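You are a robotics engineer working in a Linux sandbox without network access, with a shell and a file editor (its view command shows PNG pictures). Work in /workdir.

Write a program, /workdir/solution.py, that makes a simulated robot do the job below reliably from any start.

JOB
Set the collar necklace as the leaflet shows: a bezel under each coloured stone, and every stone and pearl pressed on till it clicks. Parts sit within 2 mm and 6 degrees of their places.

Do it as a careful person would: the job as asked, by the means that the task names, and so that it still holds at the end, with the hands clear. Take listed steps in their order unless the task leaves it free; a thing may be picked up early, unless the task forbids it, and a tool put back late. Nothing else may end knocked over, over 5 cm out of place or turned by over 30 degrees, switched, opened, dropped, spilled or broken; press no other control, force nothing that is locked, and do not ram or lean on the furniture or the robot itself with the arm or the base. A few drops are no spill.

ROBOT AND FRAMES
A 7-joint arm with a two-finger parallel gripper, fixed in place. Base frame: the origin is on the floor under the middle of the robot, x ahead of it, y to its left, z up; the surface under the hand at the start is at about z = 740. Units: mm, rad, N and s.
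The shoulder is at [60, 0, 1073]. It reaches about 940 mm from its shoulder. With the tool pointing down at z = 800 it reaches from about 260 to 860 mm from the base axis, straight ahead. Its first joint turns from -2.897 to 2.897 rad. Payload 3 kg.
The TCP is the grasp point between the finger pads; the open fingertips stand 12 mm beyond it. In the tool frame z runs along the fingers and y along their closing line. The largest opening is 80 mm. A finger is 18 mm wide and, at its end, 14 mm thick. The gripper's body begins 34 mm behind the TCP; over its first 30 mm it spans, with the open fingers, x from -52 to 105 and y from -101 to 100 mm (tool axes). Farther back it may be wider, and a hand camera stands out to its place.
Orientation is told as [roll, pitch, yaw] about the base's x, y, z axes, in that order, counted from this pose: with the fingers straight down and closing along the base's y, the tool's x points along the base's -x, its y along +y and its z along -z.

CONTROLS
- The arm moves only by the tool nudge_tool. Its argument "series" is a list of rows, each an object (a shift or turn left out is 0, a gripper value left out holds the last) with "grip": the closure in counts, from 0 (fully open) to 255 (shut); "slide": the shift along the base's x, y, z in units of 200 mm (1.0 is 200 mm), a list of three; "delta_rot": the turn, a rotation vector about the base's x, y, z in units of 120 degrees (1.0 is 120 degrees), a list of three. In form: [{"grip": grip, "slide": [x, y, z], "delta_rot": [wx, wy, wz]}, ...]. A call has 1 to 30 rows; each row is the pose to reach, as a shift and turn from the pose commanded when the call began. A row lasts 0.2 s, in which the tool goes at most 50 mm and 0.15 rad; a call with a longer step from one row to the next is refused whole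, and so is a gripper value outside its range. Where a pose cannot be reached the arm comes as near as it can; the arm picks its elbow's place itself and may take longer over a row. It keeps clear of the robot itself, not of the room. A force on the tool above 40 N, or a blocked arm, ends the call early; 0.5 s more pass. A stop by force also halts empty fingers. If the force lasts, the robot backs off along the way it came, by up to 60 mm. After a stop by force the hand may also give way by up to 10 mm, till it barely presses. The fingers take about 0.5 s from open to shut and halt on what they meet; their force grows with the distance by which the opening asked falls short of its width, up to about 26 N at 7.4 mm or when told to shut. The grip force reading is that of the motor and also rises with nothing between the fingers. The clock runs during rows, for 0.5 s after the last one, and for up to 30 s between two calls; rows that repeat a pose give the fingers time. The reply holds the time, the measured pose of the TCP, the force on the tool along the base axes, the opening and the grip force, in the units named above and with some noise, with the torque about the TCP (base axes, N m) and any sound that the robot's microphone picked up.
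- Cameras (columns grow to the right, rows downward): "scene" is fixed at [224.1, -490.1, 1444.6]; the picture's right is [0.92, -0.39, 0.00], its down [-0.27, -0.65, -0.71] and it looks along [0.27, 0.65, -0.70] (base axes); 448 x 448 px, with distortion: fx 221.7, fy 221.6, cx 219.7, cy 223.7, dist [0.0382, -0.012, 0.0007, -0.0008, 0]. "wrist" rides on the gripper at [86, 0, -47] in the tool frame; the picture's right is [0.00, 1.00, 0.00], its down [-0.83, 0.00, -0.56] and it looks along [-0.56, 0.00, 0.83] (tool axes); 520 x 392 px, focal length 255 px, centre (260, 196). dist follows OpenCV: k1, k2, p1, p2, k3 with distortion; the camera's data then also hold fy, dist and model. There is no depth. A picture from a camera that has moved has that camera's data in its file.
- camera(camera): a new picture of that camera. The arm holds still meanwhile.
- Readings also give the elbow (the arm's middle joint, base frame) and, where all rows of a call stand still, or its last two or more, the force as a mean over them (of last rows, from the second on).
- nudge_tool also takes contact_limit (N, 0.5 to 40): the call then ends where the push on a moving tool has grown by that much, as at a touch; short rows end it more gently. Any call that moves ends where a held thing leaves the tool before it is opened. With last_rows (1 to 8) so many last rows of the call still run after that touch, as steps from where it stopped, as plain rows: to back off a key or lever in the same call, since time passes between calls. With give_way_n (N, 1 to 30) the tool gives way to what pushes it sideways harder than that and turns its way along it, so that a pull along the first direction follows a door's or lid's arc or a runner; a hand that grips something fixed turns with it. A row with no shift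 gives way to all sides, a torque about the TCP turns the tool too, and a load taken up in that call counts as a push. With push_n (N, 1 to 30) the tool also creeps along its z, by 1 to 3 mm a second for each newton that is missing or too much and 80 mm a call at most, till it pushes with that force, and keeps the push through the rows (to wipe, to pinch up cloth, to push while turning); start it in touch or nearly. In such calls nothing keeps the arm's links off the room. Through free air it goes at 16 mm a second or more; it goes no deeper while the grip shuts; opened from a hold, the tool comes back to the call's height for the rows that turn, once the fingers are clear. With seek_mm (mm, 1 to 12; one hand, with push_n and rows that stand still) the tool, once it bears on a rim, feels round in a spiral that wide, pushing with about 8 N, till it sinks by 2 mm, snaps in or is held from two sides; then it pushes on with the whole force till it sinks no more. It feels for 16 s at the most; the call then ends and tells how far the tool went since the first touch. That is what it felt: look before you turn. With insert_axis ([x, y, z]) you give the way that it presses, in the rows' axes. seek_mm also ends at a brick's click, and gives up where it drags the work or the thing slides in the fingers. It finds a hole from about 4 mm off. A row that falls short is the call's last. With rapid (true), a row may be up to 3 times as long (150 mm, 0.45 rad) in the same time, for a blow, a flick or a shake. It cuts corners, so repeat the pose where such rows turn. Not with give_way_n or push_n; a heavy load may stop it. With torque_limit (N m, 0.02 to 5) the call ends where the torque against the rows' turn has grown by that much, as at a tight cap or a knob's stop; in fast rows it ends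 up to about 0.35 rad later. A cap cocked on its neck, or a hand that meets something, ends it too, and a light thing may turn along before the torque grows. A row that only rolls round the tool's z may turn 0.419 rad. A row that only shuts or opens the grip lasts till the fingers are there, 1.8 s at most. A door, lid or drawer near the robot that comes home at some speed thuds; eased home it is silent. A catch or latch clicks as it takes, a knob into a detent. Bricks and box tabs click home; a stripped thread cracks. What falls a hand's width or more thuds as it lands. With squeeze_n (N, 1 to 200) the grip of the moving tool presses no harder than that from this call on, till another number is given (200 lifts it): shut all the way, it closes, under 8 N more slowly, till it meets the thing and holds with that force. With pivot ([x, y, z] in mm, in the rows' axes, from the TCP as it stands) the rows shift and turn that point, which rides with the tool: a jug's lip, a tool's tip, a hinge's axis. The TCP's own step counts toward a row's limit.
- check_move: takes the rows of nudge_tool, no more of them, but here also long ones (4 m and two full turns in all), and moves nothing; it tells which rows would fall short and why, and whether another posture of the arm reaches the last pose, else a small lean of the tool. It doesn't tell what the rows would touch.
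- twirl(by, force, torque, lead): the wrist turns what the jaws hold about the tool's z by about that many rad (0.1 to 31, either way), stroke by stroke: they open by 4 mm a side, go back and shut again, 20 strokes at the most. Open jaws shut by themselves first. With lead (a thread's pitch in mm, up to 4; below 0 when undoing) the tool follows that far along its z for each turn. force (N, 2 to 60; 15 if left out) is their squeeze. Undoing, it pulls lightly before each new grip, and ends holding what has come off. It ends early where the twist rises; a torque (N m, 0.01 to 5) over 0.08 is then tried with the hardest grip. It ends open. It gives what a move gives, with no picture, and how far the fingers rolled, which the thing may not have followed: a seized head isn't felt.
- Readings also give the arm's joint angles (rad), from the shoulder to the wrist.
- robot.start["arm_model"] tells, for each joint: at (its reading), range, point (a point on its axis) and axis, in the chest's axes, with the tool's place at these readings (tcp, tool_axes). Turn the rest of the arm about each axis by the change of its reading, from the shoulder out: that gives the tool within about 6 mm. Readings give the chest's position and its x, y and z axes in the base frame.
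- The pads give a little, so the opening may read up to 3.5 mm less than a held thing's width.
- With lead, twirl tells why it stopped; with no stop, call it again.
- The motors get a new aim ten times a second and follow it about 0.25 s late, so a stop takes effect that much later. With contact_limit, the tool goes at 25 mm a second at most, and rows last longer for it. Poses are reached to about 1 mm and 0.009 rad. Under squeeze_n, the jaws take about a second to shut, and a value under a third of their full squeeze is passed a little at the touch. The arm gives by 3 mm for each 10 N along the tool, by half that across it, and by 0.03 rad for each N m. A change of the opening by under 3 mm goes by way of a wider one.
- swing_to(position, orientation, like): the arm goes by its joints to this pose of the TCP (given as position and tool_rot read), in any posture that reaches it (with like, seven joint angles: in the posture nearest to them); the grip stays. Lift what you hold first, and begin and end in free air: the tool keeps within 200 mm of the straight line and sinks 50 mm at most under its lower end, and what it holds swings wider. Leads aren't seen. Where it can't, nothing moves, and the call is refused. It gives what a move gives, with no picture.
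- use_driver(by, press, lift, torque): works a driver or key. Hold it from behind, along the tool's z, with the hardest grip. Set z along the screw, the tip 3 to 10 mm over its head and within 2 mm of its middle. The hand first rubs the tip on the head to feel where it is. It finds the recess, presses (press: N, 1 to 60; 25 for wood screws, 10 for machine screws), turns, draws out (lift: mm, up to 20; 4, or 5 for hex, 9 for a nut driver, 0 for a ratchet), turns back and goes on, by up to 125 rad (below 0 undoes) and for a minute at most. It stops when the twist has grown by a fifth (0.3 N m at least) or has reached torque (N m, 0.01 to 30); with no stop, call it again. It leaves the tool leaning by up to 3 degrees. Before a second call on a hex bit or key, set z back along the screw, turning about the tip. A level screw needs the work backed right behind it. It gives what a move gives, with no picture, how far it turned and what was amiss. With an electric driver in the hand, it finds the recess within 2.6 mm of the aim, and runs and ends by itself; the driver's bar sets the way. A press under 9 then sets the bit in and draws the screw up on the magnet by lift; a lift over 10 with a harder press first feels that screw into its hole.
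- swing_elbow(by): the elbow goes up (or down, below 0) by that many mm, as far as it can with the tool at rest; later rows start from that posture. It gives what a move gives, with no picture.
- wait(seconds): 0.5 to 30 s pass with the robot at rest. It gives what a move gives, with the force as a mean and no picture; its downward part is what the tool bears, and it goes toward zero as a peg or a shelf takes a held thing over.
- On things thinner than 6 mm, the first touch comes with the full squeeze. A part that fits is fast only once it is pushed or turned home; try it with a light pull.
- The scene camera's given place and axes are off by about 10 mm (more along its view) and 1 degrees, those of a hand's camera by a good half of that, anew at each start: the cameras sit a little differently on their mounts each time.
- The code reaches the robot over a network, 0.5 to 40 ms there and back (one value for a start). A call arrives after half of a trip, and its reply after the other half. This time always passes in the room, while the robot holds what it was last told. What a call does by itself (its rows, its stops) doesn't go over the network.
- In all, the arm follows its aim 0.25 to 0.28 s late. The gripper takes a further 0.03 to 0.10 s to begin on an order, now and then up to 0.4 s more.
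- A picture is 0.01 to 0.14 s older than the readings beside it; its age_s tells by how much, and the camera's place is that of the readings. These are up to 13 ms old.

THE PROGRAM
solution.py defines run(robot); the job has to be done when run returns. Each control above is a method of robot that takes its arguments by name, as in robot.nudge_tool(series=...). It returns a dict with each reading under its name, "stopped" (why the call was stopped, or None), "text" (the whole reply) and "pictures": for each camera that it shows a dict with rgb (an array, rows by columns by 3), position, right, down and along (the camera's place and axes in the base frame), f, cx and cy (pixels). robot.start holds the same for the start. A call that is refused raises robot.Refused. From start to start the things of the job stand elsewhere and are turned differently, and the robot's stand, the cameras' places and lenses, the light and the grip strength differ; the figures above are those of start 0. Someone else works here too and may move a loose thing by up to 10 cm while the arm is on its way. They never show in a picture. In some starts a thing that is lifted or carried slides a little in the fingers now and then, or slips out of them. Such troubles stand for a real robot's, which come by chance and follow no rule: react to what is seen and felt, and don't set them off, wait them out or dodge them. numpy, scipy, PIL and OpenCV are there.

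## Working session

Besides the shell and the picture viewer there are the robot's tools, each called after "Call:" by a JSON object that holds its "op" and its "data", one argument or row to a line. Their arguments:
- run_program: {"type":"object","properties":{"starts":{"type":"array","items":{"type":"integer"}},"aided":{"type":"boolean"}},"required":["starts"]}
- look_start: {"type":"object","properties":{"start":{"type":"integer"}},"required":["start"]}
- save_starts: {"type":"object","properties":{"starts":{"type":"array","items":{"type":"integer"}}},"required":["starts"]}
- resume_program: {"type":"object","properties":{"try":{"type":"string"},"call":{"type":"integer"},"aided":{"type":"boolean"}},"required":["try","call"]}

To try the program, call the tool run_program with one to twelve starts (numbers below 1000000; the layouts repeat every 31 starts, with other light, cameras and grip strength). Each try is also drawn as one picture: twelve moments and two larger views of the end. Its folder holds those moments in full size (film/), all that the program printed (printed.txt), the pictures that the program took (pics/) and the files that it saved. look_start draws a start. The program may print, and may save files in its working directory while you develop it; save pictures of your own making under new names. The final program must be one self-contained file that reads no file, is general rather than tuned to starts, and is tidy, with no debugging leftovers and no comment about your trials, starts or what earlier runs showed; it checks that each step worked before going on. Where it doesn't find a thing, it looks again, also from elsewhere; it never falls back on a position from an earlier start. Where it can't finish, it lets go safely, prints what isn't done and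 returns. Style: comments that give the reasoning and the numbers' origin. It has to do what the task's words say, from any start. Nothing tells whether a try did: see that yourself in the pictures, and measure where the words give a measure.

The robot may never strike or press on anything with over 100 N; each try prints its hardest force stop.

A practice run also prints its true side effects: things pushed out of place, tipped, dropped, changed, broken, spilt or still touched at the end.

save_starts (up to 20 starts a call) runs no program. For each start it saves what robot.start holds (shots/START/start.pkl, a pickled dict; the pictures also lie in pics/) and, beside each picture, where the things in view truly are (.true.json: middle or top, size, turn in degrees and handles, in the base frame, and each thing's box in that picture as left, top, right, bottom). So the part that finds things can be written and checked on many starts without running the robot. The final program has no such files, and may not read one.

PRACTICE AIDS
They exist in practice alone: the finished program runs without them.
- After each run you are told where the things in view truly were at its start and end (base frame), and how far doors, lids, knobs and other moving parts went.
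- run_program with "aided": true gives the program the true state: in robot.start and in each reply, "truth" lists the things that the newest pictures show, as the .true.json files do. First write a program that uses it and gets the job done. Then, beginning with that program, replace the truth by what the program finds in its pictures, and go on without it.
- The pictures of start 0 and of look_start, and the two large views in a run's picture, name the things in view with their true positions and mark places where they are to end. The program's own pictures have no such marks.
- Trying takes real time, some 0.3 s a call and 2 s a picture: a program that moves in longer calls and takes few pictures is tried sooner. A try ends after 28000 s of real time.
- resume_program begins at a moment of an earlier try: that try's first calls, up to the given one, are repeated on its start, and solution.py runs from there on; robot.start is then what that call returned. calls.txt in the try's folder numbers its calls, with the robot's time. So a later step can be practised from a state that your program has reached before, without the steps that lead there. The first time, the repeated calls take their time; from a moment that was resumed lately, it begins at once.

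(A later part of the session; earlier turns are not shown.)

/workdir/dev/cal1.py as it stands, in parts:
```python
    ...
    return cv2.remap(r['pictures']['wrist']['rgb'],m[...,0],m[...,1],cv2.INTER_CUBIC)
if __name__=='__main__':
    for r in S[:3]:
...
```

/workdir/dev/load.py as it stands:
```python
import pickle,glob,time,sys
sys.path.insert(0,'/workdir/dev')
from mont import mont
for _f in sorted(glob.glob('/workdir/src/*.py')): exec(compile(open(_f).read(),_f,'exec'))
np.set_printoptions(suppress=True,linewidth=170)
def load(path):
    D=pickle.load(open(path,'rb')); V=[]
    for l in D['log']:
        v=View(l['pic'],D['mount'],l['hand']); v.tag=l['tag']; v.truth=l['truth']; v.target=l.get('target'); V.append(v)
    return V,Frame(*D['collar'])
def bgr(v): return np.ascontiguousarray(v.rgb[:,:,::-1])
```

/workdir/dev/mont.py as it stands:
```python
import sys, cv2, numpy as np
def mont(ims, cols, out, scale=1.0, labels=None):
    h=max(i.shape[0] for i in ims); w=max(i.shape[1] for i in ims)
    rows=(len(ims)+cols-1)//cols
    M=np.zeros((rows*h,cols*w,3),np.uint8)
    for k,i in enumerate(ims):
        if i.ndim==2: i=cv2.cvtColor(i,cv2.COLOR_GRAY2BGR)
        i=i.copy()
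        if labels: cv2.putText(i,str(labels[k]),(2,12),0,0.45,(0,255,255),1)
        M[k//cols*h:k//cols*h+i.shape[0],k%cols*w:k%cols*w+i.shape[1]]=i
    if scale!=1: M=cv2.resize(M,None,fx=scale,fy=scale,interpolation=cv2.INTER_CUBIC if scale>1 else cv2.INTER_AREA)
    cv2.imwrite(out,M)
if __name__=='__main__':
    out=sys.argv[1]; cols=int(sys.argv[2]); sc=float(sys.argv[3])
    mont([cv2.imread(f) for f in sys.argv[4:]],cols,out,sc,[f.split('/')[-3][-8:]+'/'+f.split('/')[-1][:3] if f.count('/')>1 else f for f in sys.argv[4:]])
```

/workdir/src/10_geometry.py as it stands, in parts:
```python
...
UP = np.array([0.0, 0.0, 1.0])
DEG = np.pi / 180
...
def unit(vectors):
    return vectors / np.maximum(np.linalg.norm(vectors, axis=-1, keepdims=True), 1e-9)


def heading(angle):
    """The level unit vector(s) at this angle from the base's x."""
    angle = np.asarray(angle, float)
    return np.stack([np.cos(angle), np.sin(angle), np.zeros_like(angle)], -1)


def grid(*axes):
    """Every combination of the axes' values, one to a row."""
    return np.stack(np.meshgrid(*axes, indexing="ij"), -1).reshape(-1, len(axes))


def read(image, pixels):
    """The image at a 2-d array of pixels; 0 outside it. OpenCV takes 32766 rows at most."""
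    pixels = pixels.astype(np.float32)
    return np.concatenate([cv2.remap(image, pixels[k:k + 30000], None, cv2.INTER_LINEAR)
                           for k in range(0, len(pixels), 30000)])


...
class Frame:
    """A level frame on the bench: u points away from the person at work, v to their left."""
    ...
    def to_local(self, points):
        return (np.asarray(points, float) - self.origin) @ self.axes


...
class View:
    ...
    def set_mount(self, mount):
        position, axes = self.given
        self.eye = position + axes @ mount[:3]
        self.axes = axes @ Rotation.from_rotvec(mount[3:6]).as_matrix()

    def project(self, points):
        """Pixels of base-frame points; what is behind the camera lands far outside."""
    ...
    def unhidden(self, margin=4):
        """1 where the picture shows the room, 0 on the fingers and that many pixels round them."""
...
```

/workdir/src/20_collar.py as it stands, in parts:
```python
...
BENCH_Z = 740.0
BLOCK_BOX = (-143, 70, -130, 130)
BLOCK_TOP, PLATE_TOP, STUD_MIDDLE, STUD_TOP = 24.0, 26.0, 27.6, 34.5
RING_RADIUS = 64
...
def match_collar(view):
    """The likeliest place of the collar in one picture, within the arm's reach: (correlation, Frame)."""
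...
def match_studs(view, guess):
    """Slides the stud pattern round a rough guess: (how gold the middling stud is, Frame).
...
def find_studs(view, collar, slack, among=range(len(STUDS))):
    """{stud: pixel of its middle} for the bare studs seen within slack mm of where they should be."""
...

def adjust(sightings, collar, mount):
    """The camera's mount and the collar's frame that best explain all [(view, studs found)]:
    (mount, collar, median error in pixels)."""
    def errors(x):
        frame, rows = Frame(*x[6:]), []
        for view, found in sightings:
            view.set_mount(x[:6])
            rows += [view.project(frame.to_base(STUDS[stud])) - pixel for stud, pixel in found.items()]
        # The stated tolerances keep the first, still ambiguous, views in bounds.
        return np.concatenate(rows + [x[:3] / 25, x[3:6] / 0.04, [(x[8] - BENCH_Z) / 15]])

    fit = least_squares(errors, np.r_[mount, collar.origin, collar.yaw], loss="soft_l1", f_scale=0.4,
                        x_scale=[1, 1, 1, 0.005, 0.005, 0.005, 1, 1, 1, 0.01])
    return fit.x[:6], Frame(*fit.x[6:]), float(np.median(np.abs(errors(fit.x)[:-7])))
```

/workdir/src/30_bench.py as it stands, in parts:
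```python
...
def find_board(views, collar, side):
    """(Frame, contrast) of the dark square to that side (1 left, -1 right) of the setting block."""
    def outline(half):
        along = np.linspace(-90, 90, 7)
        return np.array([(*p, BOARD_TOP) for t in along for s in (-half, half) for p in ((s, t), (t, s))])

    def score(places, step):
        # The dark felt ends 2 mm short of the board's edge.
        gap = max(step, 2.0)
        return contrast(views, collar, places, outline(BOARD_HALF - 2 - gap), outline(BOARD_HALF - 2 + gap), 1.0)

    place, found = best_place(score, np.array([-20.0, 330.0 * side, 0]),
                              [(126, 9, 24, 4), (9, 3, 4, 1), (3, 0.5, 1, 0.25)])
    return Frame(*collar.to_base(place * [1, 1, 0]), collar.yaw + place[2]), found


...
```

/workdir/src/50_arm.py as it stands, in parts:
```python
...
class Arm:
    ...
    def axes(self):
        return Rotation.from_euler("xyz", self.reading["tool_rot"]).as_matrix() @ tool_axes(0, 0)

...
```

View /workdir/view/a.png

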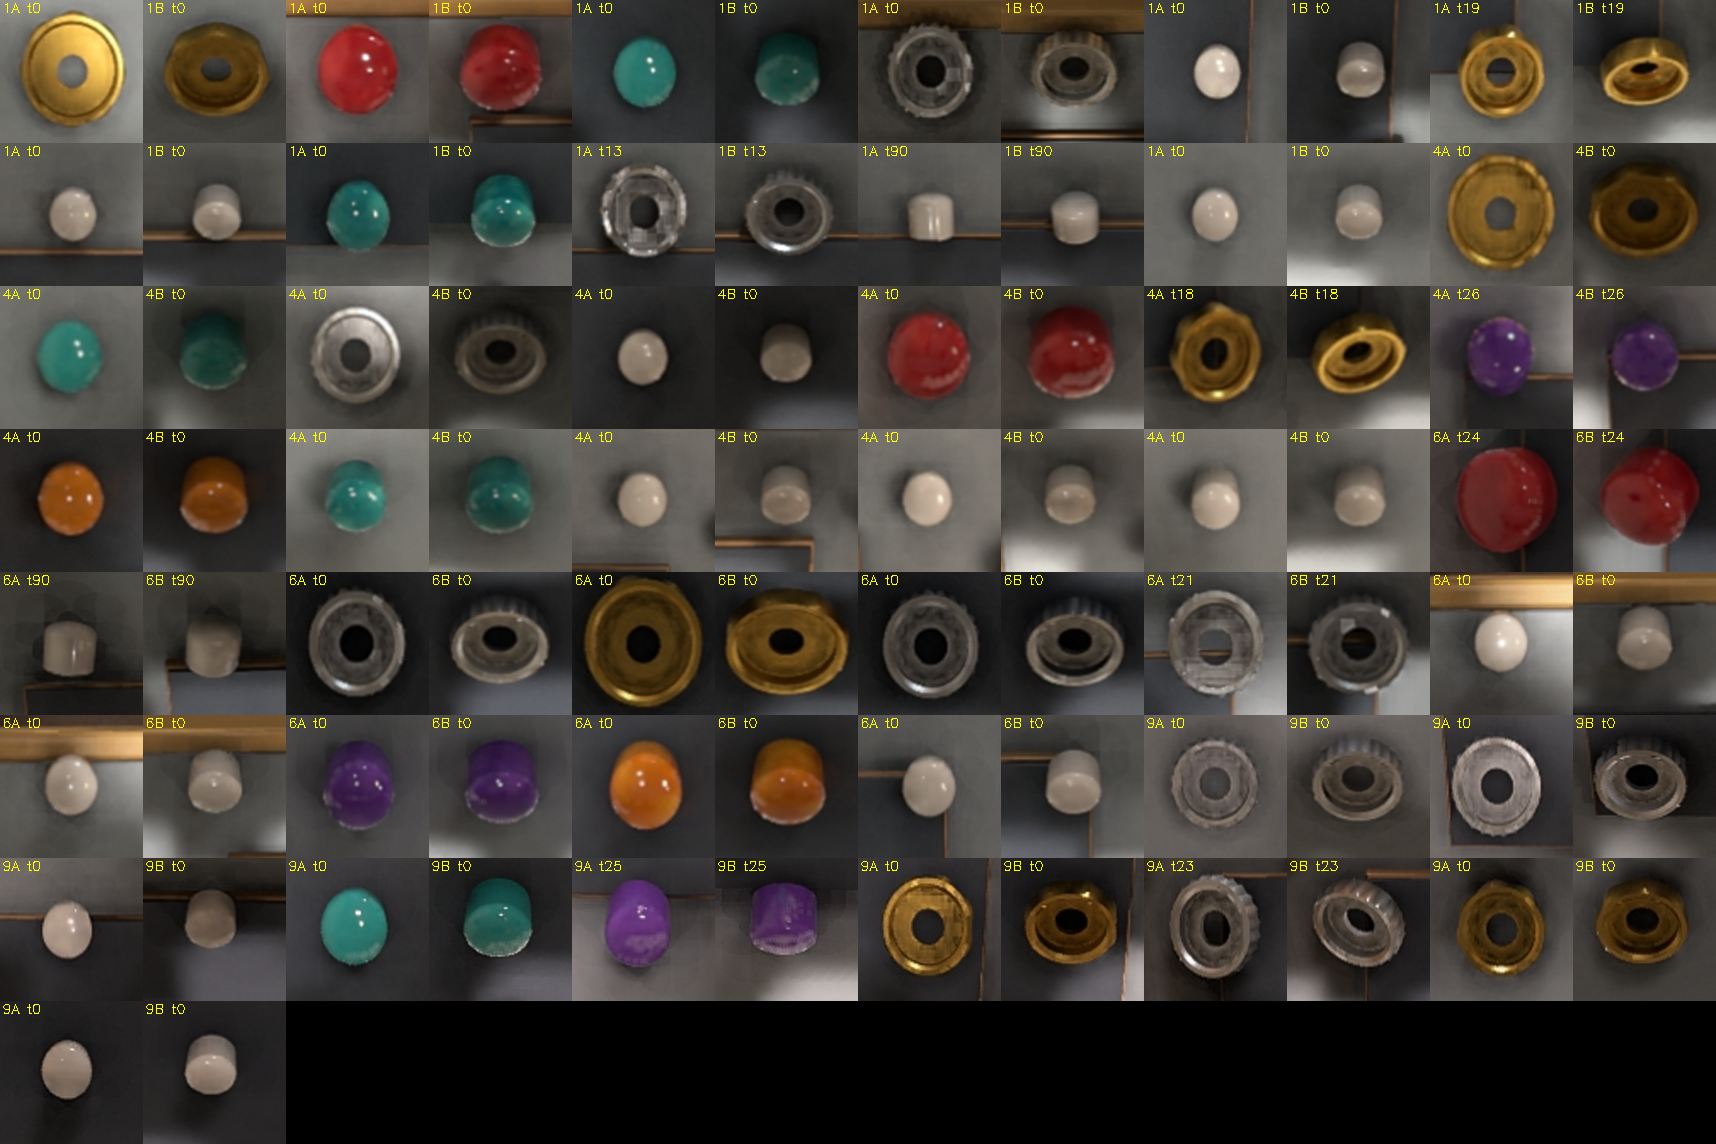

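```bash
cd /workdir; cat > dev/recal.py <<'E'
exec(open('dev/load.py').read())
paths={s:f'runs/009_start{s}/data.pkl' for s in (0,1,2,4,5,6,7,8,9,12,14,15)}; paths[3]='runs/008_start3/data.pkl'
out={}
for s,p in sorted(paths.items()):
    V,C=load(p); mount=np.zeros(6); S=[]; t0=time.time()
    vs=[v for v in V if v.tag=='high'][-1:]+[v for v in V if v.tag=='cal']
    vs[0].set_mount(mount); collar=match_collar(vs[0])[1]; scs=[]
    for v in vs:
        v.set_mount(mount); sc,F=match_studs(v,collar); scs.append(round(sc,2))
        if not S: collar=F
        S.append((v,find_studs(v,F,4))); mount,collar,e=adjust(S,collar,mount)
    n1=[len(f) for _,f in S]
    S=[(v,find_studs(v,collar,3)) for v in vs[1:]]; mount,collar,e=adjust(S,collar,mount)
    tr=[t for v in V for t in v.truth if t['name']=='collar necklace'][0]
    print(s,scs,n1,[len(f) for _,f in S],mount[:3].round(1),(mount[3:]/DEG).round(2),collar.origin.round(2),round(collar.yaw/DEG,2),round(e,2),round(time.time()-t0,1))
    out[s]=(p,mount,np.r_[collar.origin,collar.yaw])
pickle.dump(out,open('dev/cal.pkl','wb'))
E
sed -i 's/STUD_TOP = 24.0, 26.0, 27.6, 34.5/STUD_TOP = 24.0, 26.0, 28.2, 34.5/' src/20_collar.py; python3 dev/recal.py
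```

```text
0 [0.24, 0.3, 0.24, 0.28, 0.3, 0.26, 0.29] [11, 11, 9, 11, 11, 11, 11] [11, 9, 11, 11, 11, 11] [-0.7 -0.6 13.8] [-0.32  0.    0.08] [406.1  427.11 739.78] 45.27 0.23 3.6Traceback (most recent call last):
  File "/workdir/dev/recal.py", line 14, in <module>
    tr=[t for v in V for t in v.truth if t['name']=='collar necklace'][0]
       ~~~~~~~~~~~~~~~~~~~~~~~~~~~~~~~~~~~~~~~~~~~~~~~~~~~~~~~~~~~~~~~^^^
IndexError: list index out of range
```

```bash
cd /workdir; sed -i '/tr=\[t for/d' dev/recal.py; python3 dev/recal.py
```

```text
0 [0.24, 0.3, 0.24, 0.28, 0.3, 0.26, 0.29] [11, 11, 9, 11, 11, 11, 11] [11, 9, 11, 11, 11, 11] [-0.7 -0.6 13.8] [-0.32  0.    0.08] [406.1  427.11 739.78] 45.27 0.23 4.4
1 [0.18, 0.3, 0.21, 0.27, 0.3, 0.28, 0.28] [7, 11, 7, 11, 11, 11, 11] [11, 8, 11, 11, 11, 11] [ 3.1  7.2 -7.9] [-0.28  0.08  0.17] [539.71 115.22 740.51] 0.15 0.2 4.1
2 [0.25, 0.3, 0.24, 0.25, 0.29, 0.27, 0.27] [11, 11, 8, 11, 11, 11, 11] [11, 8, 11, 11, 11, 11] [ 1.3  3.2 -8.2] [-0.02 -0.27  0.16] [441.7  462.88 739.57] 45.07 0.24 4.2
3 [0.18, 0.3, 0.26, 0.28, 0.3, 0.29, 0.24] [9, 11, 10, 11, 11, 11, 9] [11, 9, 11, 11, 11, 9] [4.5 5.4 5.7] [0.25 0.26 0.04] [739.72  64.26 739.4 ] -0.03 0.21 3.7
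4 [0.17, 0.27, 0.22, 0.25, 0.29, 0.26, 0.26] [5, 11, 8, 11, 11, 11, 9] [11, 8, 11, 11, 11, 9] [-2.4  2.7  0.6] [ 0.12  0.64 -0.24] [589.25 115.42 739.86] 0.4 0.22 3.6
5 [0.22, 0.3, 0.28, 0.27, 0.29, 0.26, 0.29] [11, 11, 11, 11, 11, 11, 11] [11, 11, 11, 11, 11, 11] [-1.3  0.6 -1.9] [ 0.14  0.63 -0.19] [512.34 463.58 740.47] 45.72 0.2 3.6
6 [0.19, 0.29, 0.21, 0.26, 0.29, 0.27, 0.29] [9, 11, 7, 11, 11, 11, 11] [11, 7, 11, 11, 11, 11] [ 0.8 -0.4 11.6] [0.41 0.02 0.41] [371.37 533.37 740.08] 45.11 0.21 4.1
7 [0.22, 0.3, 0.27, 0.23, 0.27, 0.23, 0.28] [11, 11, 11, 11, 11, 11, 11] [11, 11, 11, 11, 11, 11] [-4.7 -3.5 -2.2] [0.08 0.79 0.05] [371.57 391.58 739.99] 45.07 0.19 3.8
8 [0.23, 0.3, 0.25, 0.27, 0.29, 0.26, 0.3] [11, 11, 9, 11, 11, 11, 11] [11, 9, 11, 11, 11, 11] [1.5 0.3 9. ] [-0.35  0.18 -0.1 ] [639.65 114.87 739.97] -0.12 0.27 3.4
9 [0.24, 0.3, 0.25, 0.27, 0.3, 0.27, 0.29] [11, 11, 10, 11, 11, 11, 11] [11, 10, 11, 11, 11, 11] [6.1 6.5 1.3] [ 0.07 -0.24 -0.56] [406.15 427.61 741.16] 45.41 0.27 3.6
12 [0.21, 0.29, 0.24, 0.25, 0.3, 0.26, 0.28] [9, 11, 9, 11, 11, 11, 11] [11, 9, 11, 11, 11, 11] [ 0.3  4.2 -8. ] [-0.56 -0.16  0.26] [441.99 462.13 740.24] 44.99 0.26 3.1
14 [0.16, 0.29, 0.22, 0.24, 0.29, 0.25, 0.28] [4, 11, 9, 11, 11, 11, 11] [11, 9, 11, 11, 11, 11] [-1.4 -0.7 -0.4] [ 0.03 -0.23  0.71] [477.43 497.53 739.79] 44.85 0.22 3.2
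15 [0.17, 0.29, 0.21, 0.24, 0.27, 0.25, 0.27] [11, 11, 8, 11, 11, 11, 11] [11, 8, 11, 11, 11, 11] [-0.4 -4.9 -8. ] [ 0.33 -0.23  0.13] [477.43 497.31 740.26] 44.5 0.27 3.8
```

```bash
cd /workdir; python3 - <<'E'
import re
s=open('src/20_collar.py').read()
s=s.replace('def adjust(sightings, collar, mount):','def adjust(sightings, collar, mount, bench_z=BENCH_Z, z_doubt=15.0):')
s=s.replace('[(x[8] - BENCH_Z) / 15]])','[(x[8] - bench_z) / z_doubt]])')
open('src/20_collar.py','w').write(s)
s=open('dev/recal.py').read()
s=s.replace("vs[1:]]; mount,collar,e=adjust(S,collar,mount)","vs[1:]]; mount,collar,e=adjust(S,collar,mount,740,0.01)")
open('dev/recal.py','w').write(s)
E
python3 dev/recal.py | cut -d']' -f4-
cat >> dev/load.py <<'E'
def data(s):
    p,mount,c=pickle.load(open('/workdir/dev/cal.pkl','rb'))[s]
    V,_=load('/workdir/'+p)
    for v in V: v.set_mount(mount)
    return V,Frame(*c)
STARTS=(0,1,2,3,4,5,6,7,8,9,12,14,15)
def true_parts(V):
    P={}
    for v in V:
        for t in v.truth:
            if 'snap' in t['name'] or 'bezel' in t['name']: P[tuple(t['centre'])]=t
    return list(P.values())
E
cat > /tmp/a.py <<'E'
exec(open('dev/load.py').read())
for s in STARTS:
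    V,C=data(s); P=true_parts(V)
    B={tuple(t['centre']):t for v in V for t in v.truth if t['name']=='bead board'}
    print(s,len(P),[(C.to_local(b).round(0)[:2].tolist(),round((t['yaw']-C.yaw/DEG+45)%90-45)) for b,t in B.items()])
    for t in P:
        if t['tilt']>1:
            c=np.array(t['centre']); d=sorted(np.linalg.norm((np.array(q['centre'])-c)[:2]) for q in P)[1]
            print('    ',t['name'],C.to_local(c).round(0),t['tilt'],t['foot_top_z'],'nn',round(d))
E
python3 /tmp/a.py
```

```text
 [-0.7 -0.4 13.6] [-0.28  0.    0.08] [406.11 427.12 740.  ] 45.27 0.24 4.3
 [ 3.2  6.6 -7.5] [-0.38  0.07  0.2 ] [539.68 115.16 740.  ] 0.12 0.21 3.5
 [ 1.3  3.7 -8.5] [ 0.05 -0.27  0.15] [441.69 462.93 740.  ] 45.08 0.25 3.0
 [4.5 6.1 5.2] [0.36 0.27 0.  ] [739.75  64.3  740.  ] 0.01 0.22 3.1
 [-2.4  2.8  0.5] [ 0.14  0.65 -0.25] [589.26 115.43 740.  ] 0.41 0.21 2.9
 [-1.2 -0.  -1.6] [ 0.05  0.62 -0.18] [512.34 463.55 740.  ] 45.7 0.2 4.1
 [ 0.8 -0.5 11.6] [0.39 0.02 0.41] [371.37 533.37 740.  ] 45.11 0.2 3.9
 [-4.7 -3.5 -2.2] [0.08 0.79 0.05] [371.57 391.58 740.  ] 45.07 0.19 3.7
 [1.5 0.3 9. ] [-0.35  0.18 -0.1 ] [639.65 114.87 740.  ] -0.12 0.27 3.2
 [6.  5.1 2.3] [-0.15 -0.24 -0.57] [406.16 427.54 740.  ] 45.4 0.31 2.7
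 [ 0.3  3.9 -7.8] [-0.61 -0.16  0.28] [441.99 462.11 740.  ] 44.98 0.26 2.9
 [-1.4 -0.5 -0.5] [ 0.07 -0.22  0.69] [477.41 497.56 740.  ] 44.87 0.22 2.9
 [-0.4 -5.2 -7.8] [ 0.28 -0.23  0.11] [477.42 497.3  740.  ] 44.51 0.26 3.2
0 18 [([-40.0, -275.0], 0), ([-38.0, 275.0], 0)]
     bezel [  69. -264.    8.] 20 [740.0, 757.0] nn 135
     snap pearl [ -48. -162.    8.] 19 [739.0, 758.0] nn 107
1 18 []
     bezel [  64. -175.    9.] 19 [739.0, 759.0] nn 51
     bezel [-156.  283.    7.] 13 [739.0, 755.0] nn 47
     snap pearl [-151.  330.    7.] 90 [737.0, 757.0] nn 47
2 19 []
     bezel [-153. -382.    7.] 16 [738.0, 756.0] nn 72
     snap stone [ 12. 160.  12.] 23 [738.0, 765.0] nn 124
3 18 [([-40.0, -274.0], 0), ([-40.0, 276.0], 0)]
     bezel [-55. 392.   7.] 13 [740.0, 754.0] nn 93
     bezel [  66. -300.    9.] 25 [738.0, 761.0] nn 98
     snap stone [-147.  163.   11.] 24 [740.0, 763.0] nn 47
4 18 [([-41.0, -275.0], 0), ([-37.0, 275.0], 0)]
     bezel [  60. -172.    9.] 18 [740.0, 758.0] nn 63
     snap stone [-150.  184.   12.] 26 [738.0, 765.0] nn 63
5 18 [([-38.0, 268.0], -2), ([-44.0, -275.0], -1)]
     bezel [  66. -333.    8.] 18 [739.0, 756.0] nn 68
     large snap stone [-160. -174.   11.] 10 [739.0, 763.0] nn 110
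     snap pearl [ 32. 142.   7.] 171 [739.0, 755.0] nn 75
6 18 [([-40.0, 276.0], 0), ([-19.0, -273.0], 1)]
     bezel [-128. -175.    8.] 21 [738.0, 759.0] nn 102
     large snap stone [ -19. -384.   13.] 24 [738.0, 768.0] nn 85
     snap pearl [-135. -364.    7.] 90 [737.0, 757.0] nn 72
7 18 [([-22.0, -269.0], -2), ([-32.0, 270.0], -3)]
     large bezel [ -68. -382.    7.] 13 [739.0, 755.0] nn 101
     bezel [-144.  220.    8.] 20 [740.0, 757.0] nn 103
     snap pearl [  67. -385.    7.] 90 [740.0, 754.0] nn 57
8 17 []
     bezel [ 71. 263.   8.] 18 [739.0, 757.0] nn 78
     large bezel [  70. -382.    7.] 12 [739.0, 755.0] nn 59
9 16 []
     bezel [-129.  168.    9.] 23 [740.0, 758.0] nn 52
     snap stone [  72. -213.   12.] 25 [739.0, 764.0] nn 58
12 20 [([-37.0, -256.0], -1), ([-40.0, 276.0], 0)]
     large bezel [-156. -199.    7.] 11 [740.0, 754.0] nn 110
     bezel [-123.  385.    8.] 19 [738.0, 758.0] nn 57
14 18 [([-27.0, 266.0], -2), ([-39.0, -274.0], 0)]
     bezel [-148. -376.    8.] 19 [739.0, 758.0] nn 102
     snap stone [  75. -368.   11.] 21 [739.0, 764.0] nn 82
     snap pearl [-135.  152.    7.] 90 [740.0, 754.0] nn 56
15 18 [([-37.0, -274.0], 0), ([-41.0, 276.0], 0)]
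     large bezel [  71. -281.    9.] 18 [739.0, 758.0] nn 54
     bezel [  34. -166.    8.] 21 [738.0, 759.0] nn 75
     snap stone [-136.  164.   12.] 29 [738.0, 766.0] nn 152
     snap pearl [ -87. -156.    7.] 90 [737.0, 757.0] nn 100
     snap pearl [ 53. 159.   7.] 90 [737.0, 757.0] nn 49
```

```bash
cd /workdir; cat > /tmp/a.py <<'E'
exec(open('dev/load.py').read())
ims=[];lab=[]
for s in (1,5,6,7,14,15):
    V,C=data(s)
    for v in V:
        if v.tag in 'AB' and v.target and v.target['tilt']>45:
            c=np.array(v.target['centre']); p=v.project(c); h=26
            im=cv2.getRectSubPix(bgr(v),(2*h,2*h),tuple(map(float,p))).astype(np.float32); im=np.clip(im*230/np.percentile(im,99),0,255).astype(np.uint8)
            ims.append(cv2.resize(im,None,fx=5,fy=5,interpolation=cv2.INTER_CUBIC)); lab.append(f"{s}{v.tag} t{v.target['tilt']} y{v.target['yaw']-C.yaw/DEG:.0f}")
import glob
for f in sorted(glob.glob('runs/00[56]_start0/shot_*.pkl'))[:0]: print(f)
mont(ims,6,'view/a.png',1,lab)
E
python3 /tmp/a.py; ls runs/005_start0 runs/006_start0
```

```text
runs/005_start0:
calls.txt
film
film.png
pics
printed.txt
shot_000.pkl
shot_001.pkl
shot_002.pkl
shot_003.pkl
shot_004.pkl
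shot_005.pkl
shot_006.pkl
shot_007.pkl
shot_008.pkl
shot_009.pkl
shot_010.pkl
shot_011.pkl
shot_012.pkl
solution.py

runs/006_start0:
calls.txt
film
film.png
pics
printed.txt
shot_000.pkl
shot_001.pkl
shot_002.pkl
shot_003.pkl
shot_004.pkl
shot_005.pkl
shot_006.pkl
shot_007.pkl
shot_008.pkl
shot_009.pkl
shot_010.pkl
shot_011.pkl
shot_012.pkl
shot_013.pkl
shot_014.pkl
shot_015.pkl
shot_016.pkl
shot_017.pkl
shot_018.pkl
shot_019.pkl
shot_020.pkl
solution.py
```

View /workdir/view/a.png

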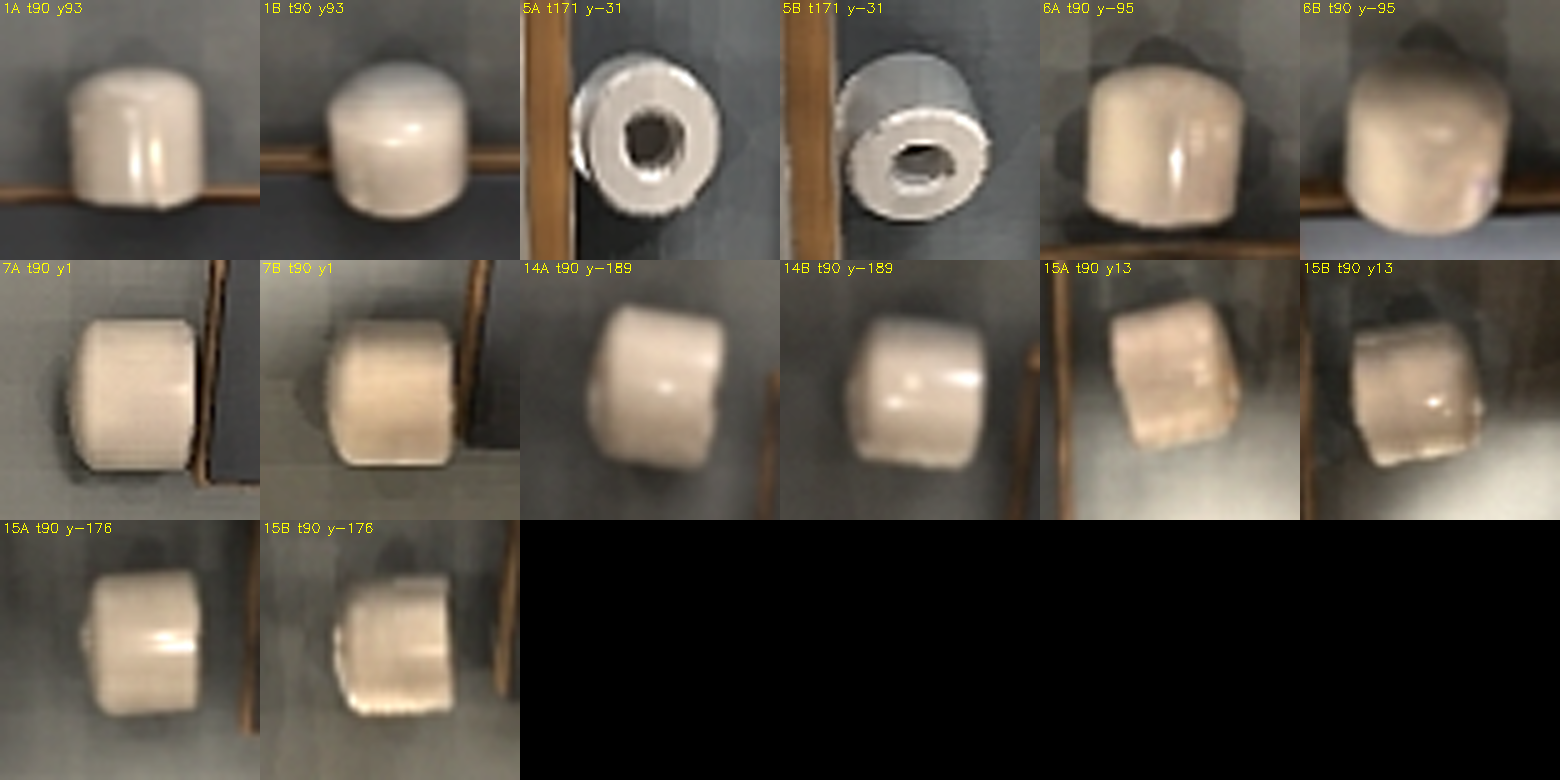

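```bash
cd /workdir; cat > src/40_parts.py <<'E'


# ---------------------------------------------------------------------------------------------
# The parts and how they are seen
# ---------------------------------------------------------------------------------------------

class Shape:
    """A cylinder with a dome that begins at its shoulder, and circles (radius, height, side) that show
    on its top (side 1) or its underside (side -1). Heights count from the foot."""

    def __init__(self, name, radius, shoulder, height, circles):
        self.name, self.radius, self.shoulder, self.height, self.circles = name, radius, shoulder, height, circles
        self.is_bezel = shoulder == height


BEZEL = Shape("bezel", 14.0, 7.5, 7.5, [(11.5, 7.5, 1), (5.0, 3.0, 1), (5.0, 0.0, -1)])
LARGE_BEZEL = Shape("large bezel", 17.0, 7.5, 7.5, [(14.5, 7.5, 1), (5.0, 3.0, 1), (5.0, 0.0, -1)])
STONE = Shape("stone", 10.0, 13.0, 17.0, [(2.8, 0.0, -1)])
LARGE_STONE = Shape("large stone", 13.0, 14.0, 18.0, [(2.8, 0.0, -1)])
PEARL = Shape("pearl", 7.5, 10.5, 13.0, [(2.8, 0.0, -1)])
SHAPES = (BEZEL, LARGE_BEZEL, STONE, LARGE_STONE, PEARL)


def edge_map(view):
    """The direction of each pixel's colour edge as (cos, sin) of twice its angle. Its length is 1 on
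    the crest of any clear edge, in shadow or in light, and small on grain and on soft shadows."""
    rgb = cv2.GaussianBlur(view.rgb.astype(np.float32), (0, 0), 0.7)
    gx, gy = (cv2.Scharr(rgb, -1, dx, 1 - dx, scale=1 / 32) for dx in (1, 0))
    doubled = np.dstack([(gx * gx - gy * gy).mean(2), 2 * (gx * gy).mean(2)])
    strength = np.sqrt(np.linalg.norm(doubled, axis=2)) + 1e-6
    crest = cv2.dilate(strength, np.ones((3, 3), np.uint8))
    faint = 0.02 * (cv2.blur(rgb.mean(2), (7, 7)) + 30)
    return doubled * (view.unhidden(2) / (strength * (crest + faint)))[..., None]


def outline(shape, centres, axes, eye, count):
    """Where the part shows edges from that eye, for each pose: points, and the stretch of edge that
    each stands for as a vector (0 where it is hidden)."""
    toward = eye - centres
    distance = np.linalg.norm(toward, axis=1, keepdims=True)
    rise = (toward * axes).sum(1, keepdims=True)
    front = unit(toward - rise * axes + 1e-6)
    level = (toward * front).sum(1, keepdims=True)
    across = np.cross(axes, front)
    points, runs = [], []

    def add(angle, radius, height, along_axis, round_axis):
        cos, sin = np.cos(angle)[..., None], np.sin(angle)[..., None]
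        outward = cos * front[:, None] + sin * across[:, None]
        lift = (height - shape.height / 2 + 0 * angle)[..., None]
        points.append(centres[:, None] + (radius + 0 * angle)[..., None] * outward + lift * axes[:, None])
        runs.append((along_axis + 0 * angle)[..., None] * axes[:, None]
                    + (round_axis + 0 * angle)[..., None] * (cos * across[:, None] - sin * front[:, None]))

    # The silhouette: at each angle, the place on the profile where the line of sight grazes it.
    angles = np.tile((np.arange(count) + 0.5) * 2 * np.pi / count, (len(centres), 1))
    slope = np.arctan((shape.radius - np.cos(angles) * level) / np.where(np.abs(rise) < 0.1, 0.1, rise))
    dome = shape.height - shape.shoulder
    flank = np.hypot(shape.radius * np.cos(slope), dome * np.sin(slope))
    radius = np.where(slope > 0, shape.radius ** 2 * np.cos(slope) / flank, shape.radius)
    height = np.where(slope > 0, shape.shoulder + dome ** 2 * np.sin(slope) / flank, 0.0)
    arc = 2 * np.pi / count
    add(angles, radius, height, 0, shape.radius * arc)
    # Its two straight sides.
    n = count // 8
    sides = np.arccos(np.minimum(shape.radius / np.maximum(level, 1e-3), 1)) * np.repeat([-1, 1], n)
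    add(sides, shape.radius, np.tile(np.arange(n) + 0.5, 2) * shape.shoulder / n, shape.shoulder / n, 0)
    for radius, height, side in shape.circles:
        add(angles, radius, height, 0, radius * arc * np.clip(4 * side * rise / distance - 0.6, 0, 1))
    return np.concatenate(points, 1), np.concatenate(runs, 1)


def edge_score(shape, centres, axes, views, count=32):
    """The share of the part's outline that lies on edges of the pictures, for each pose."""
    total = 0
    for view in views:
        points, runs = outline(shape, centres, axes, view.eye, count)
        pixels = view.project(points)
        x, y = np.moveaxis(view.project(points + runs * 0.1) - pixels, -1, 0)
        edges, length = read(view.edges, pixels), np.hypot(x, y) + 1e-9
        total = total + ((edges[..., 0] * (y * y - x * x) - edges[..., 1] * 2 * x * y) / length).sum(1) / length.sum(1)
    return total / len(views)
E
cat > dev/fit1.py <<'E'
exec(open('dev/load.py').read())
rng=np.random.default_rng(0)
def pairs():
    out=[]
    for s in STARTS:
        V,C=data(s)
        for k,v in enumerate(V):
            if v.tag=='A' and v.target and k+1<len(V) and V[k+1].tag=='B':
                t=v.target
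                if not any(q['centre']==t['centre'] for w in V[k:k+2] for q in w.truth): continue
                vs=V[k:k+2]
                for w in vs: w.edges=edge_map(w)
                sh={'bezel':BEZEL,'large bezel':LARGE_BEZEL,'snap stone':STONE,'large snap stone':LARGE_STONE,'snap pearl':PEARL}[t['name']]
                out.append((s,t,sh,vs,C))
    return out
def up_fit(sh,vs,c,free_z=False):
    for half,step in ((1.5,0.3),(0.3,0.1)):
        r=np.arange(-half,half+.01,step); cs=c+grid(r,r,r if free_z else [0])
        sc=edge_score(sh,cs,np.tile(UP,(len(cs),1)),vs); c=cs[sc.argmax()]
    return c,sc.max()
if __name__=='__main__':
    P=pairs(); print(len(P))
    for sh in SHAPES:
        Q=[p for p in P if p[2] is sh and p[1]['tilt']==0]
        E=[]
        for s,t,_,vs,C in Q:
            c0=np.array(t['centre'],float); c0[2]=t['foot_top_z'][0]+sh.height/2
            c,sc=up_fit(sh,vs,c0,True); E.append(np.r_[(c-c0)@C.axes,sc])
        E=np.array(E); print(sh.name,len(Q),E.mean(0).round(2),E.std(0).round(2),E[:,3].min().round(2))
    v=P[3][3][1]; e=v.edges; cv2.imwrite('view/a.png',cv2.resize(np.hstack([bgr(v),cv2.cvtColor((np.linalg.norm(e,axis=2)*255).astype(np.uint8),8)]),None,fx=1.5,fy=1.5))
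    for s in (0,):
        V,C=data(s); print({(t['name'],tuple(t['size']),tuple(C.to_local(t['centre']).round(1))) for v in V for t in v.truth if t['name'] in('setting block','bead board')})
E
python3 dev/fit1.py
```

```text
157
bezel 32 [ 0.44  0.1  -1.51  0.49] [0.75 0.63 0.61 0.05] 0.29
large bezel 7 [ 0.67 -0.13 -1.37  0.55] [0.67 0.47 0.6  0.02] 0.52
stone 37 [ 0.55  0.12 -0.61  0.68] [0.53 0.51 0.62 0.08] 0.54
large stone 6 [ 0.4   0.11 -1.07  0.66] [0.4  0.42 0.38 0.04] 0.57
pearl 40 [ 0.52  0.09 -0.81  0.7 ] [0.48 0.53 0.58 0.1 ] 0.4
{('setting block', (270.0, 222.0, 32.0), (np.float64(-34.1), np.float64(0.1), np.float64(16.0))), ('bead board', (210.0, 210.0, 6.0), (np.float64(-37.8), np.float64(275.2), np.float64(3.0))), ('bead board', (210.0, 210.0, 6.0), (np.float64(-40.3), np.float64(-274.9), np.float64(3.0)))}
```

View /workdir/view/a.png

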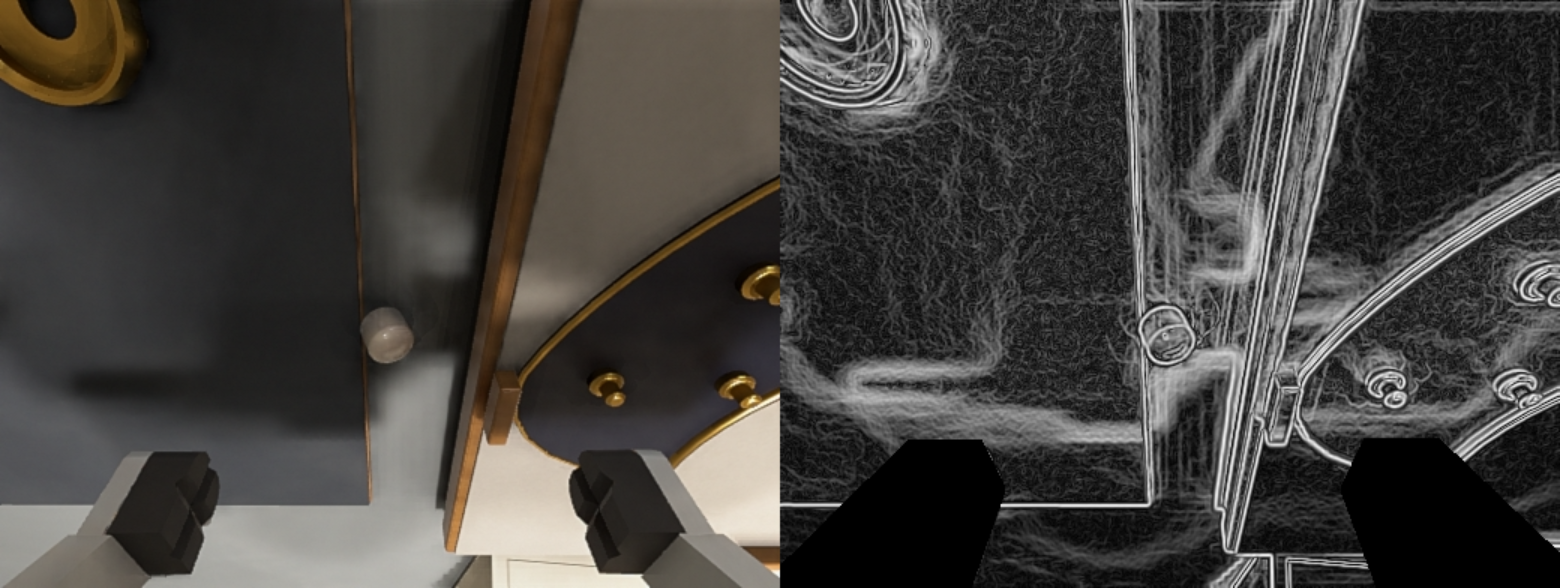

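```bash
cd /workdir; python3 - <<'E'
s=open('src/40_parts.py').read()
s=s.replace("""    crest = cv2.dilate(strength, np.ones((3, 3), np.uint8))
    faint = 0.02 * (cv2.blur(rgb.mean(2), (7, 7)) + 30)
    return doubled * (view.unhidden(2) / (strength * (crest + faint)))[..., None]""","""    crest = cv2.dilate(strength, np.ones((5, 5), np.uint8))
    faint = 0.02 * (cv2.blur(rgb.mean(2), (7, 7)) + 30)
    edges = doubled / (strength * (crest + faint))[..., None]
    return (edges - 0.7 * cv2.GaussianBlur(edges, (0, 0), 2.0)) * (1.6 * view.unhidden(2))[..., None]""")
open('src/40_parts.py','w').write(s)
E
cat > /tmp/a.py <<'E'
exec(open('dev/fit1.py').read().split("if __name__")[0])
P=pairs()
import matplotlib; matplotlib.use('Agg'); import matplotlib.pyplot as plt
fig,ax=plt.subplots(5,4,figsize=(18,16))
for i,sh in enumerate(SHAPES):
    Q=[p for p in P if p[2] is sh and p[1]['tilt']==0]
    rs=np.arange(1,20,.2); hs=np.arange(-3,21,.2); M=np.zeros((4,len(hs),len(rs))); E=[]
    for s,t,_,vs,C in Q:
        c0=np.array(t['centre'],float); c0[2]=t['foot_top_z'][0]+sh.height/2
        c,sc=up_fit(sh,vs[:1],c0); E.append((c-c0)@C.axes); f=c-[0,0,sh.height/2]
        for j,v in enumerate(vs):
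            d=v.eye-c; a0=np.arctan2(d[1],d[0])
            for k,an in enumerate((np.linspace(-1.4,1.4,15),np.pi+np.linspace(-1.4,1.4,15))):
                G=grid(hs,rs); pts=f+G[:,None,1:]*heading(a0+an)+G[:,None,:1]*UP
                px=v.project(pts); tt=unit(v.project(pts+0.1*heading(a0+an+np.pi/2))-px); x,y=tt[...,0],tt[...,1]
                e=read(v.edges,px); M[2*j+k]+=(e[...,0]*(y*y-x*x)-e[...,1]*2*x*y).mean(1).reshape(len(hs),len(rs))/len(Q)
    print(sh.name,np.mean(E,0).round(2),np.std(E,0).round(2))
    for j in range(4):
        ax[i,j].imshow(M[j],origin='lower',extent=(rs[0],rs[-1],hs[0],hs[-1]),aspect='auto',vmin=0,vmax=.7); ax[i,j].set_title(sh.name+' '+['A near','A far','B near','B far'][j]); ax[i,j].grid(alpha=.3); ax[i,j].set_xticks(range(2,20,2))
plt.tight_layout(); plt.savefig('view/a.png',dpi=85)
E
python3 /tmp/a.py
```

```text
Traceback (most recent call last):
  File "/tmp/a.py", line 3, in <module>
    import matplotlib; matplotlib.use('Agg'); import matplotlib.pyplot as plt
    ^^^^^^^^^^^^^^^^^
ModuleNotFoundError: No module named 'matplotlib'
```

View /workdir/view/a.png

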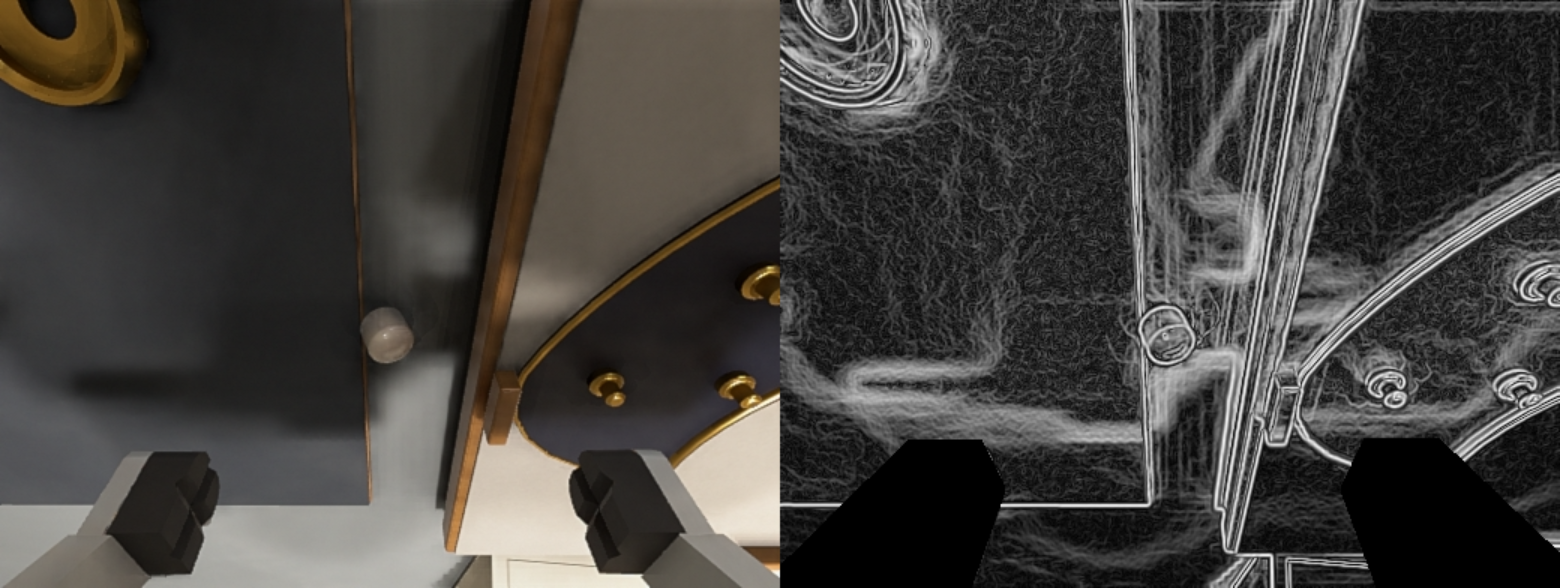

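```bash
cd /workdir; cat > /tmp/a.py <<'E'
exec(open('dev/fit1.py').read().split("if __name__")[0])
P=pairs(); ims=[];lab=[]
for i,sh in enumerate(SHAPES):
    Q=[p for p in P if p[2] is sh and p[1]['tilt']==0]
    rs=np.arange(0.1,20,.2); hs=np.arange(-3,21,.2); M=np.zeros((4,len(hs),len(rs))); E=[]
    for s,t,_,vs,C in Q:
        c0=np.array(t['centre'],float); c0[2]=t['foot_top_z'][0]+sh.height/2
        c,sc=up_fit(sh,vs[:1],c0); E.append((c-c0)@C.axes); f=c-[0,0,sh.height/2]
        for j,v in enumerate(vs):
            d=v.eye-c; a0=np.arctan2(d[1],d[0])
            for k,an in enumerate((np.linspace(-1.4,1.4,15),np.pi+np.linspace(-1.4,1.4,15))):
                G=grid(hs,rs); pts=f+G[:,None,1:]*heading(a0+an)+G[:,None,:1]*UP
                px=v.project(pts); tt=unit(v.project(pts+0.1*heading(a0+an+np.pi/2))-px); x,y=tt[...,0],tt[...,1]
                e=read(v.edges,px); M[2*j+k]+=(e[...,0]*(y*y-x*x)-e[...,1]*2*x*y).mean(1).reshape(len(hs),len(rs))/len(Q)
    print(sh.name,np.mean(E,0).round(2),np.std(E,0).round(2))
    for j in range(4):
        m=M[j]; pk=(m==ndimage.maximum_filter(m,(9,5)))&(m>0.2)
        print('  ',['A near','A far','B near','B far'][j],[(round(rs[b],1),round(hs[a],1),round(m[a,b],2)) for a,b in zip(*np.nonzero(pk))].__repr__().replace('np.float64',''))
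        im=cv2.applyColorMap(np.clip(m[::-1]*255/.8,0,255).astype(np.uint8),cv2.COLORMAP_INFERNO); im=cv2.resize(im,None,fx=3,fy=3)
        for r in range(0,20,5): cv2.line(im,(r*15,0),(r*15,360),(90,90,90))
        for h in range(0,21,5): cv2.line(im,(0,(21-h)*15),(300,(21-h)*15),(90,90,90))
        ims.append(im); lab.append(sh.name+' '+['A near','A far','B near','B far'][j])
o=[4*i+j for j in (0,2,3) for i in range(5)]
mont([ims[k] for k in o],5,'view/a.png',1,[lab[k] for k in o])
E
python3 /tmp/a.py
```

```text
bezel [0.07 0.07 0.  ] [0.67 0.79 0.  ]
   A near [((13.5), (0.4), (0.27)), ((4.9), (3.8), (0.7)), ((11.1), (4.4), (0.31)), ((11.3), (6.8), (0.32)), ((13.3), (11.0), (0.47))]
   A far [((5.1), (3.2), (0.63)), ((11.5), (5.2), (0.38)), ((13.5), (8.2), (0.56)), ((18.1), (9.4), (0.21)), ((10.5), (10.0), (0.32))]
   B near [((15.5), (-2.6), (0.25)), ((13.9), (1.2), (0.21)), ((18.7), (2.4), (0.22)), ((4.9), (2.8), (0.57)), ((8.9), (8.0), (0.21)), ((13.7), (8.2), (0.33))]
   B far [((14.5), (2.0), (0.23)), ((4.9), (2.4), (0.49)), ((10.7), (6.2), (0.4)), ((13.7), (6.6), (0.43)), ((8.9), (11.8), (0.23))]
large bezel [0.29 0.06 0.  ] [0.6  0.52 0.  ]
   A near [((16.9), (1.6), (0.36)), ((14.1), (2.6), (0.39)), ((4.9), (4.4), (0.68)), ((5.1), (5.8), (0.68)), ((9.1), (7.0), (0.23)), ((13.5), (7.8), (0.27)), ((14.5), (8.2), (0.34)), ((9.3), (8.4), (0.22)), ((16.1), (10.6), (0.5)), ((14.9), (16.2), (0.24)), ((15.3), (20.8), (0.28))]
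   A far [((13.9), (3.4), (0.4)), ((2.1), (4.0), (0.21)), ((14.9), (4.4), (0.27)), ((1.9), (5.2), (0.21)), ((4.9), (5.2), (0.6)), ((8.3), (8.2), (0.33)), ((16.3), (8.8), (0.53)), ((8.1), (9.6), (0.33)), ((19.9), (11.0), (0.22)), ((19.9), (12.8), (0.22)), ((12.5), (13.6), (0.32)), ((11.7), (17.4), (0.31)), ((17.5), (18.0), (0.21)), ((17.1), (20.8), (0.2))]
   B near [((14.9), (-2.4), (0.22)), ((18.5), (-2.0), (0.26)), ((16.5), (0.0), (0.28)), ((16.9), (1.0), (0.27)), ((12.7), (2.0), (0.21)), ((17.3), (2.8), (0.27)), ((4.9), (3.0), (0.71)), ((14.1), (3.6), (0.2)), ((14.7), (5.4), (0.2)), ((8.5), (7.6), (0.36)), ((16.7), (8.6), (0.33)), ((10.7), (11.2), (0.21)), ((2.3), (15.6), (0.26))]
   B far [((17.5), (-1.0), (0.22)), ((11.5), (0.0), (0.33)), ((17.9), (1.6), (0.33)), ((4.9), (3.2), (0.66)), ((8.9), (3.6), (0.43)), ((13.7), (6.4), (0.54)), ((16.5), (7.2), (0.58)), ((3.3), (9.4), (0.25)), ((6.3), (10.4), (0.21)), ((11.1), (13.0), (0.32)), ((8.5), (14.8), (0.26)), ((7.9), (15.6), (0.26)), ((1.5), (17.8), (0.24)), ((5.3), (18.2), (0.22)), ((3.3), (20.0), (0.21))]
stone [0.29 0.1  0.  ] [0.48 0.63 0.  ]
   A near [((9.7), (-0.4), (0.59)), ((10.1), (7.2), (0.47)), ((10.1), (13.4), (0.55))]
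   A far [((9.7), (13.8), (0.67))]
   B near [((9.7), (-0.4), (0.53)), ((1.7), (12.8), (0.33)), ((10.1), (13.2), (0.45))]
   B far [((1.3), (12.6), (0.23)), ((9.5), (14.0), (0.49))]
large stone [-0.08  0.21  0.  ] [0.32 0.38 0.  ]
   A near [((12.7), (-0.2), (0.54)), ((1.5), (0.0), (0.21)), ((12.9), (1.8), (0.54)), ((12.9), (14.8), (0.55))]
   A far [((0.9), (6.2), (0.25)), ((13.3), (11.4), (0.64))]
   B near [((14.3), (-3.0), (0.26)), ((12.5), (0.2), (0.53)), ((17.1), (2.0), (0.21)), ((17.7), (3.8), (0.23)), ((15.7), (6.2), (0.3)), ((8.7), (6.6), (0.21)), ((12.9), (8.0), (0.23)), ((10.1), (8.8), (0.25)), ((2.1), (13.6), (0.56)), ((12.7), (13.6), (0.38))]
   B far [((19.5), (4.4), (0.2)), ((17.9), (6.0), (0.22)), ((16.9), (7.6), (0.23)), ((1.9), (8.4), (0.22)), ((13.9), (10.6), (0.29)), ((1.7), (13.8), (0.33)), ((12.5), (14.6), (0.57)), ((7.7), (19.8), (0.33))]
pearl [0.17 0.07 0.  ] [0.44 0.66 0.  ]
   A near [((7.3), (0.6), (0.69)), ((7.5), (10.2), (0.7))]
   A far [((7.3), (10.6), (0.87))]
   B near [((7.1), (-0.2), (0.59)), ((4.5), (0.8), (0.23)), ((7.5), (5.6), (0.26)), ((7.5), (10.0), (0.53))]
   B far [((1.5), (5.0), (0.23)), ((7.3), (10.4), (0.65))]
```

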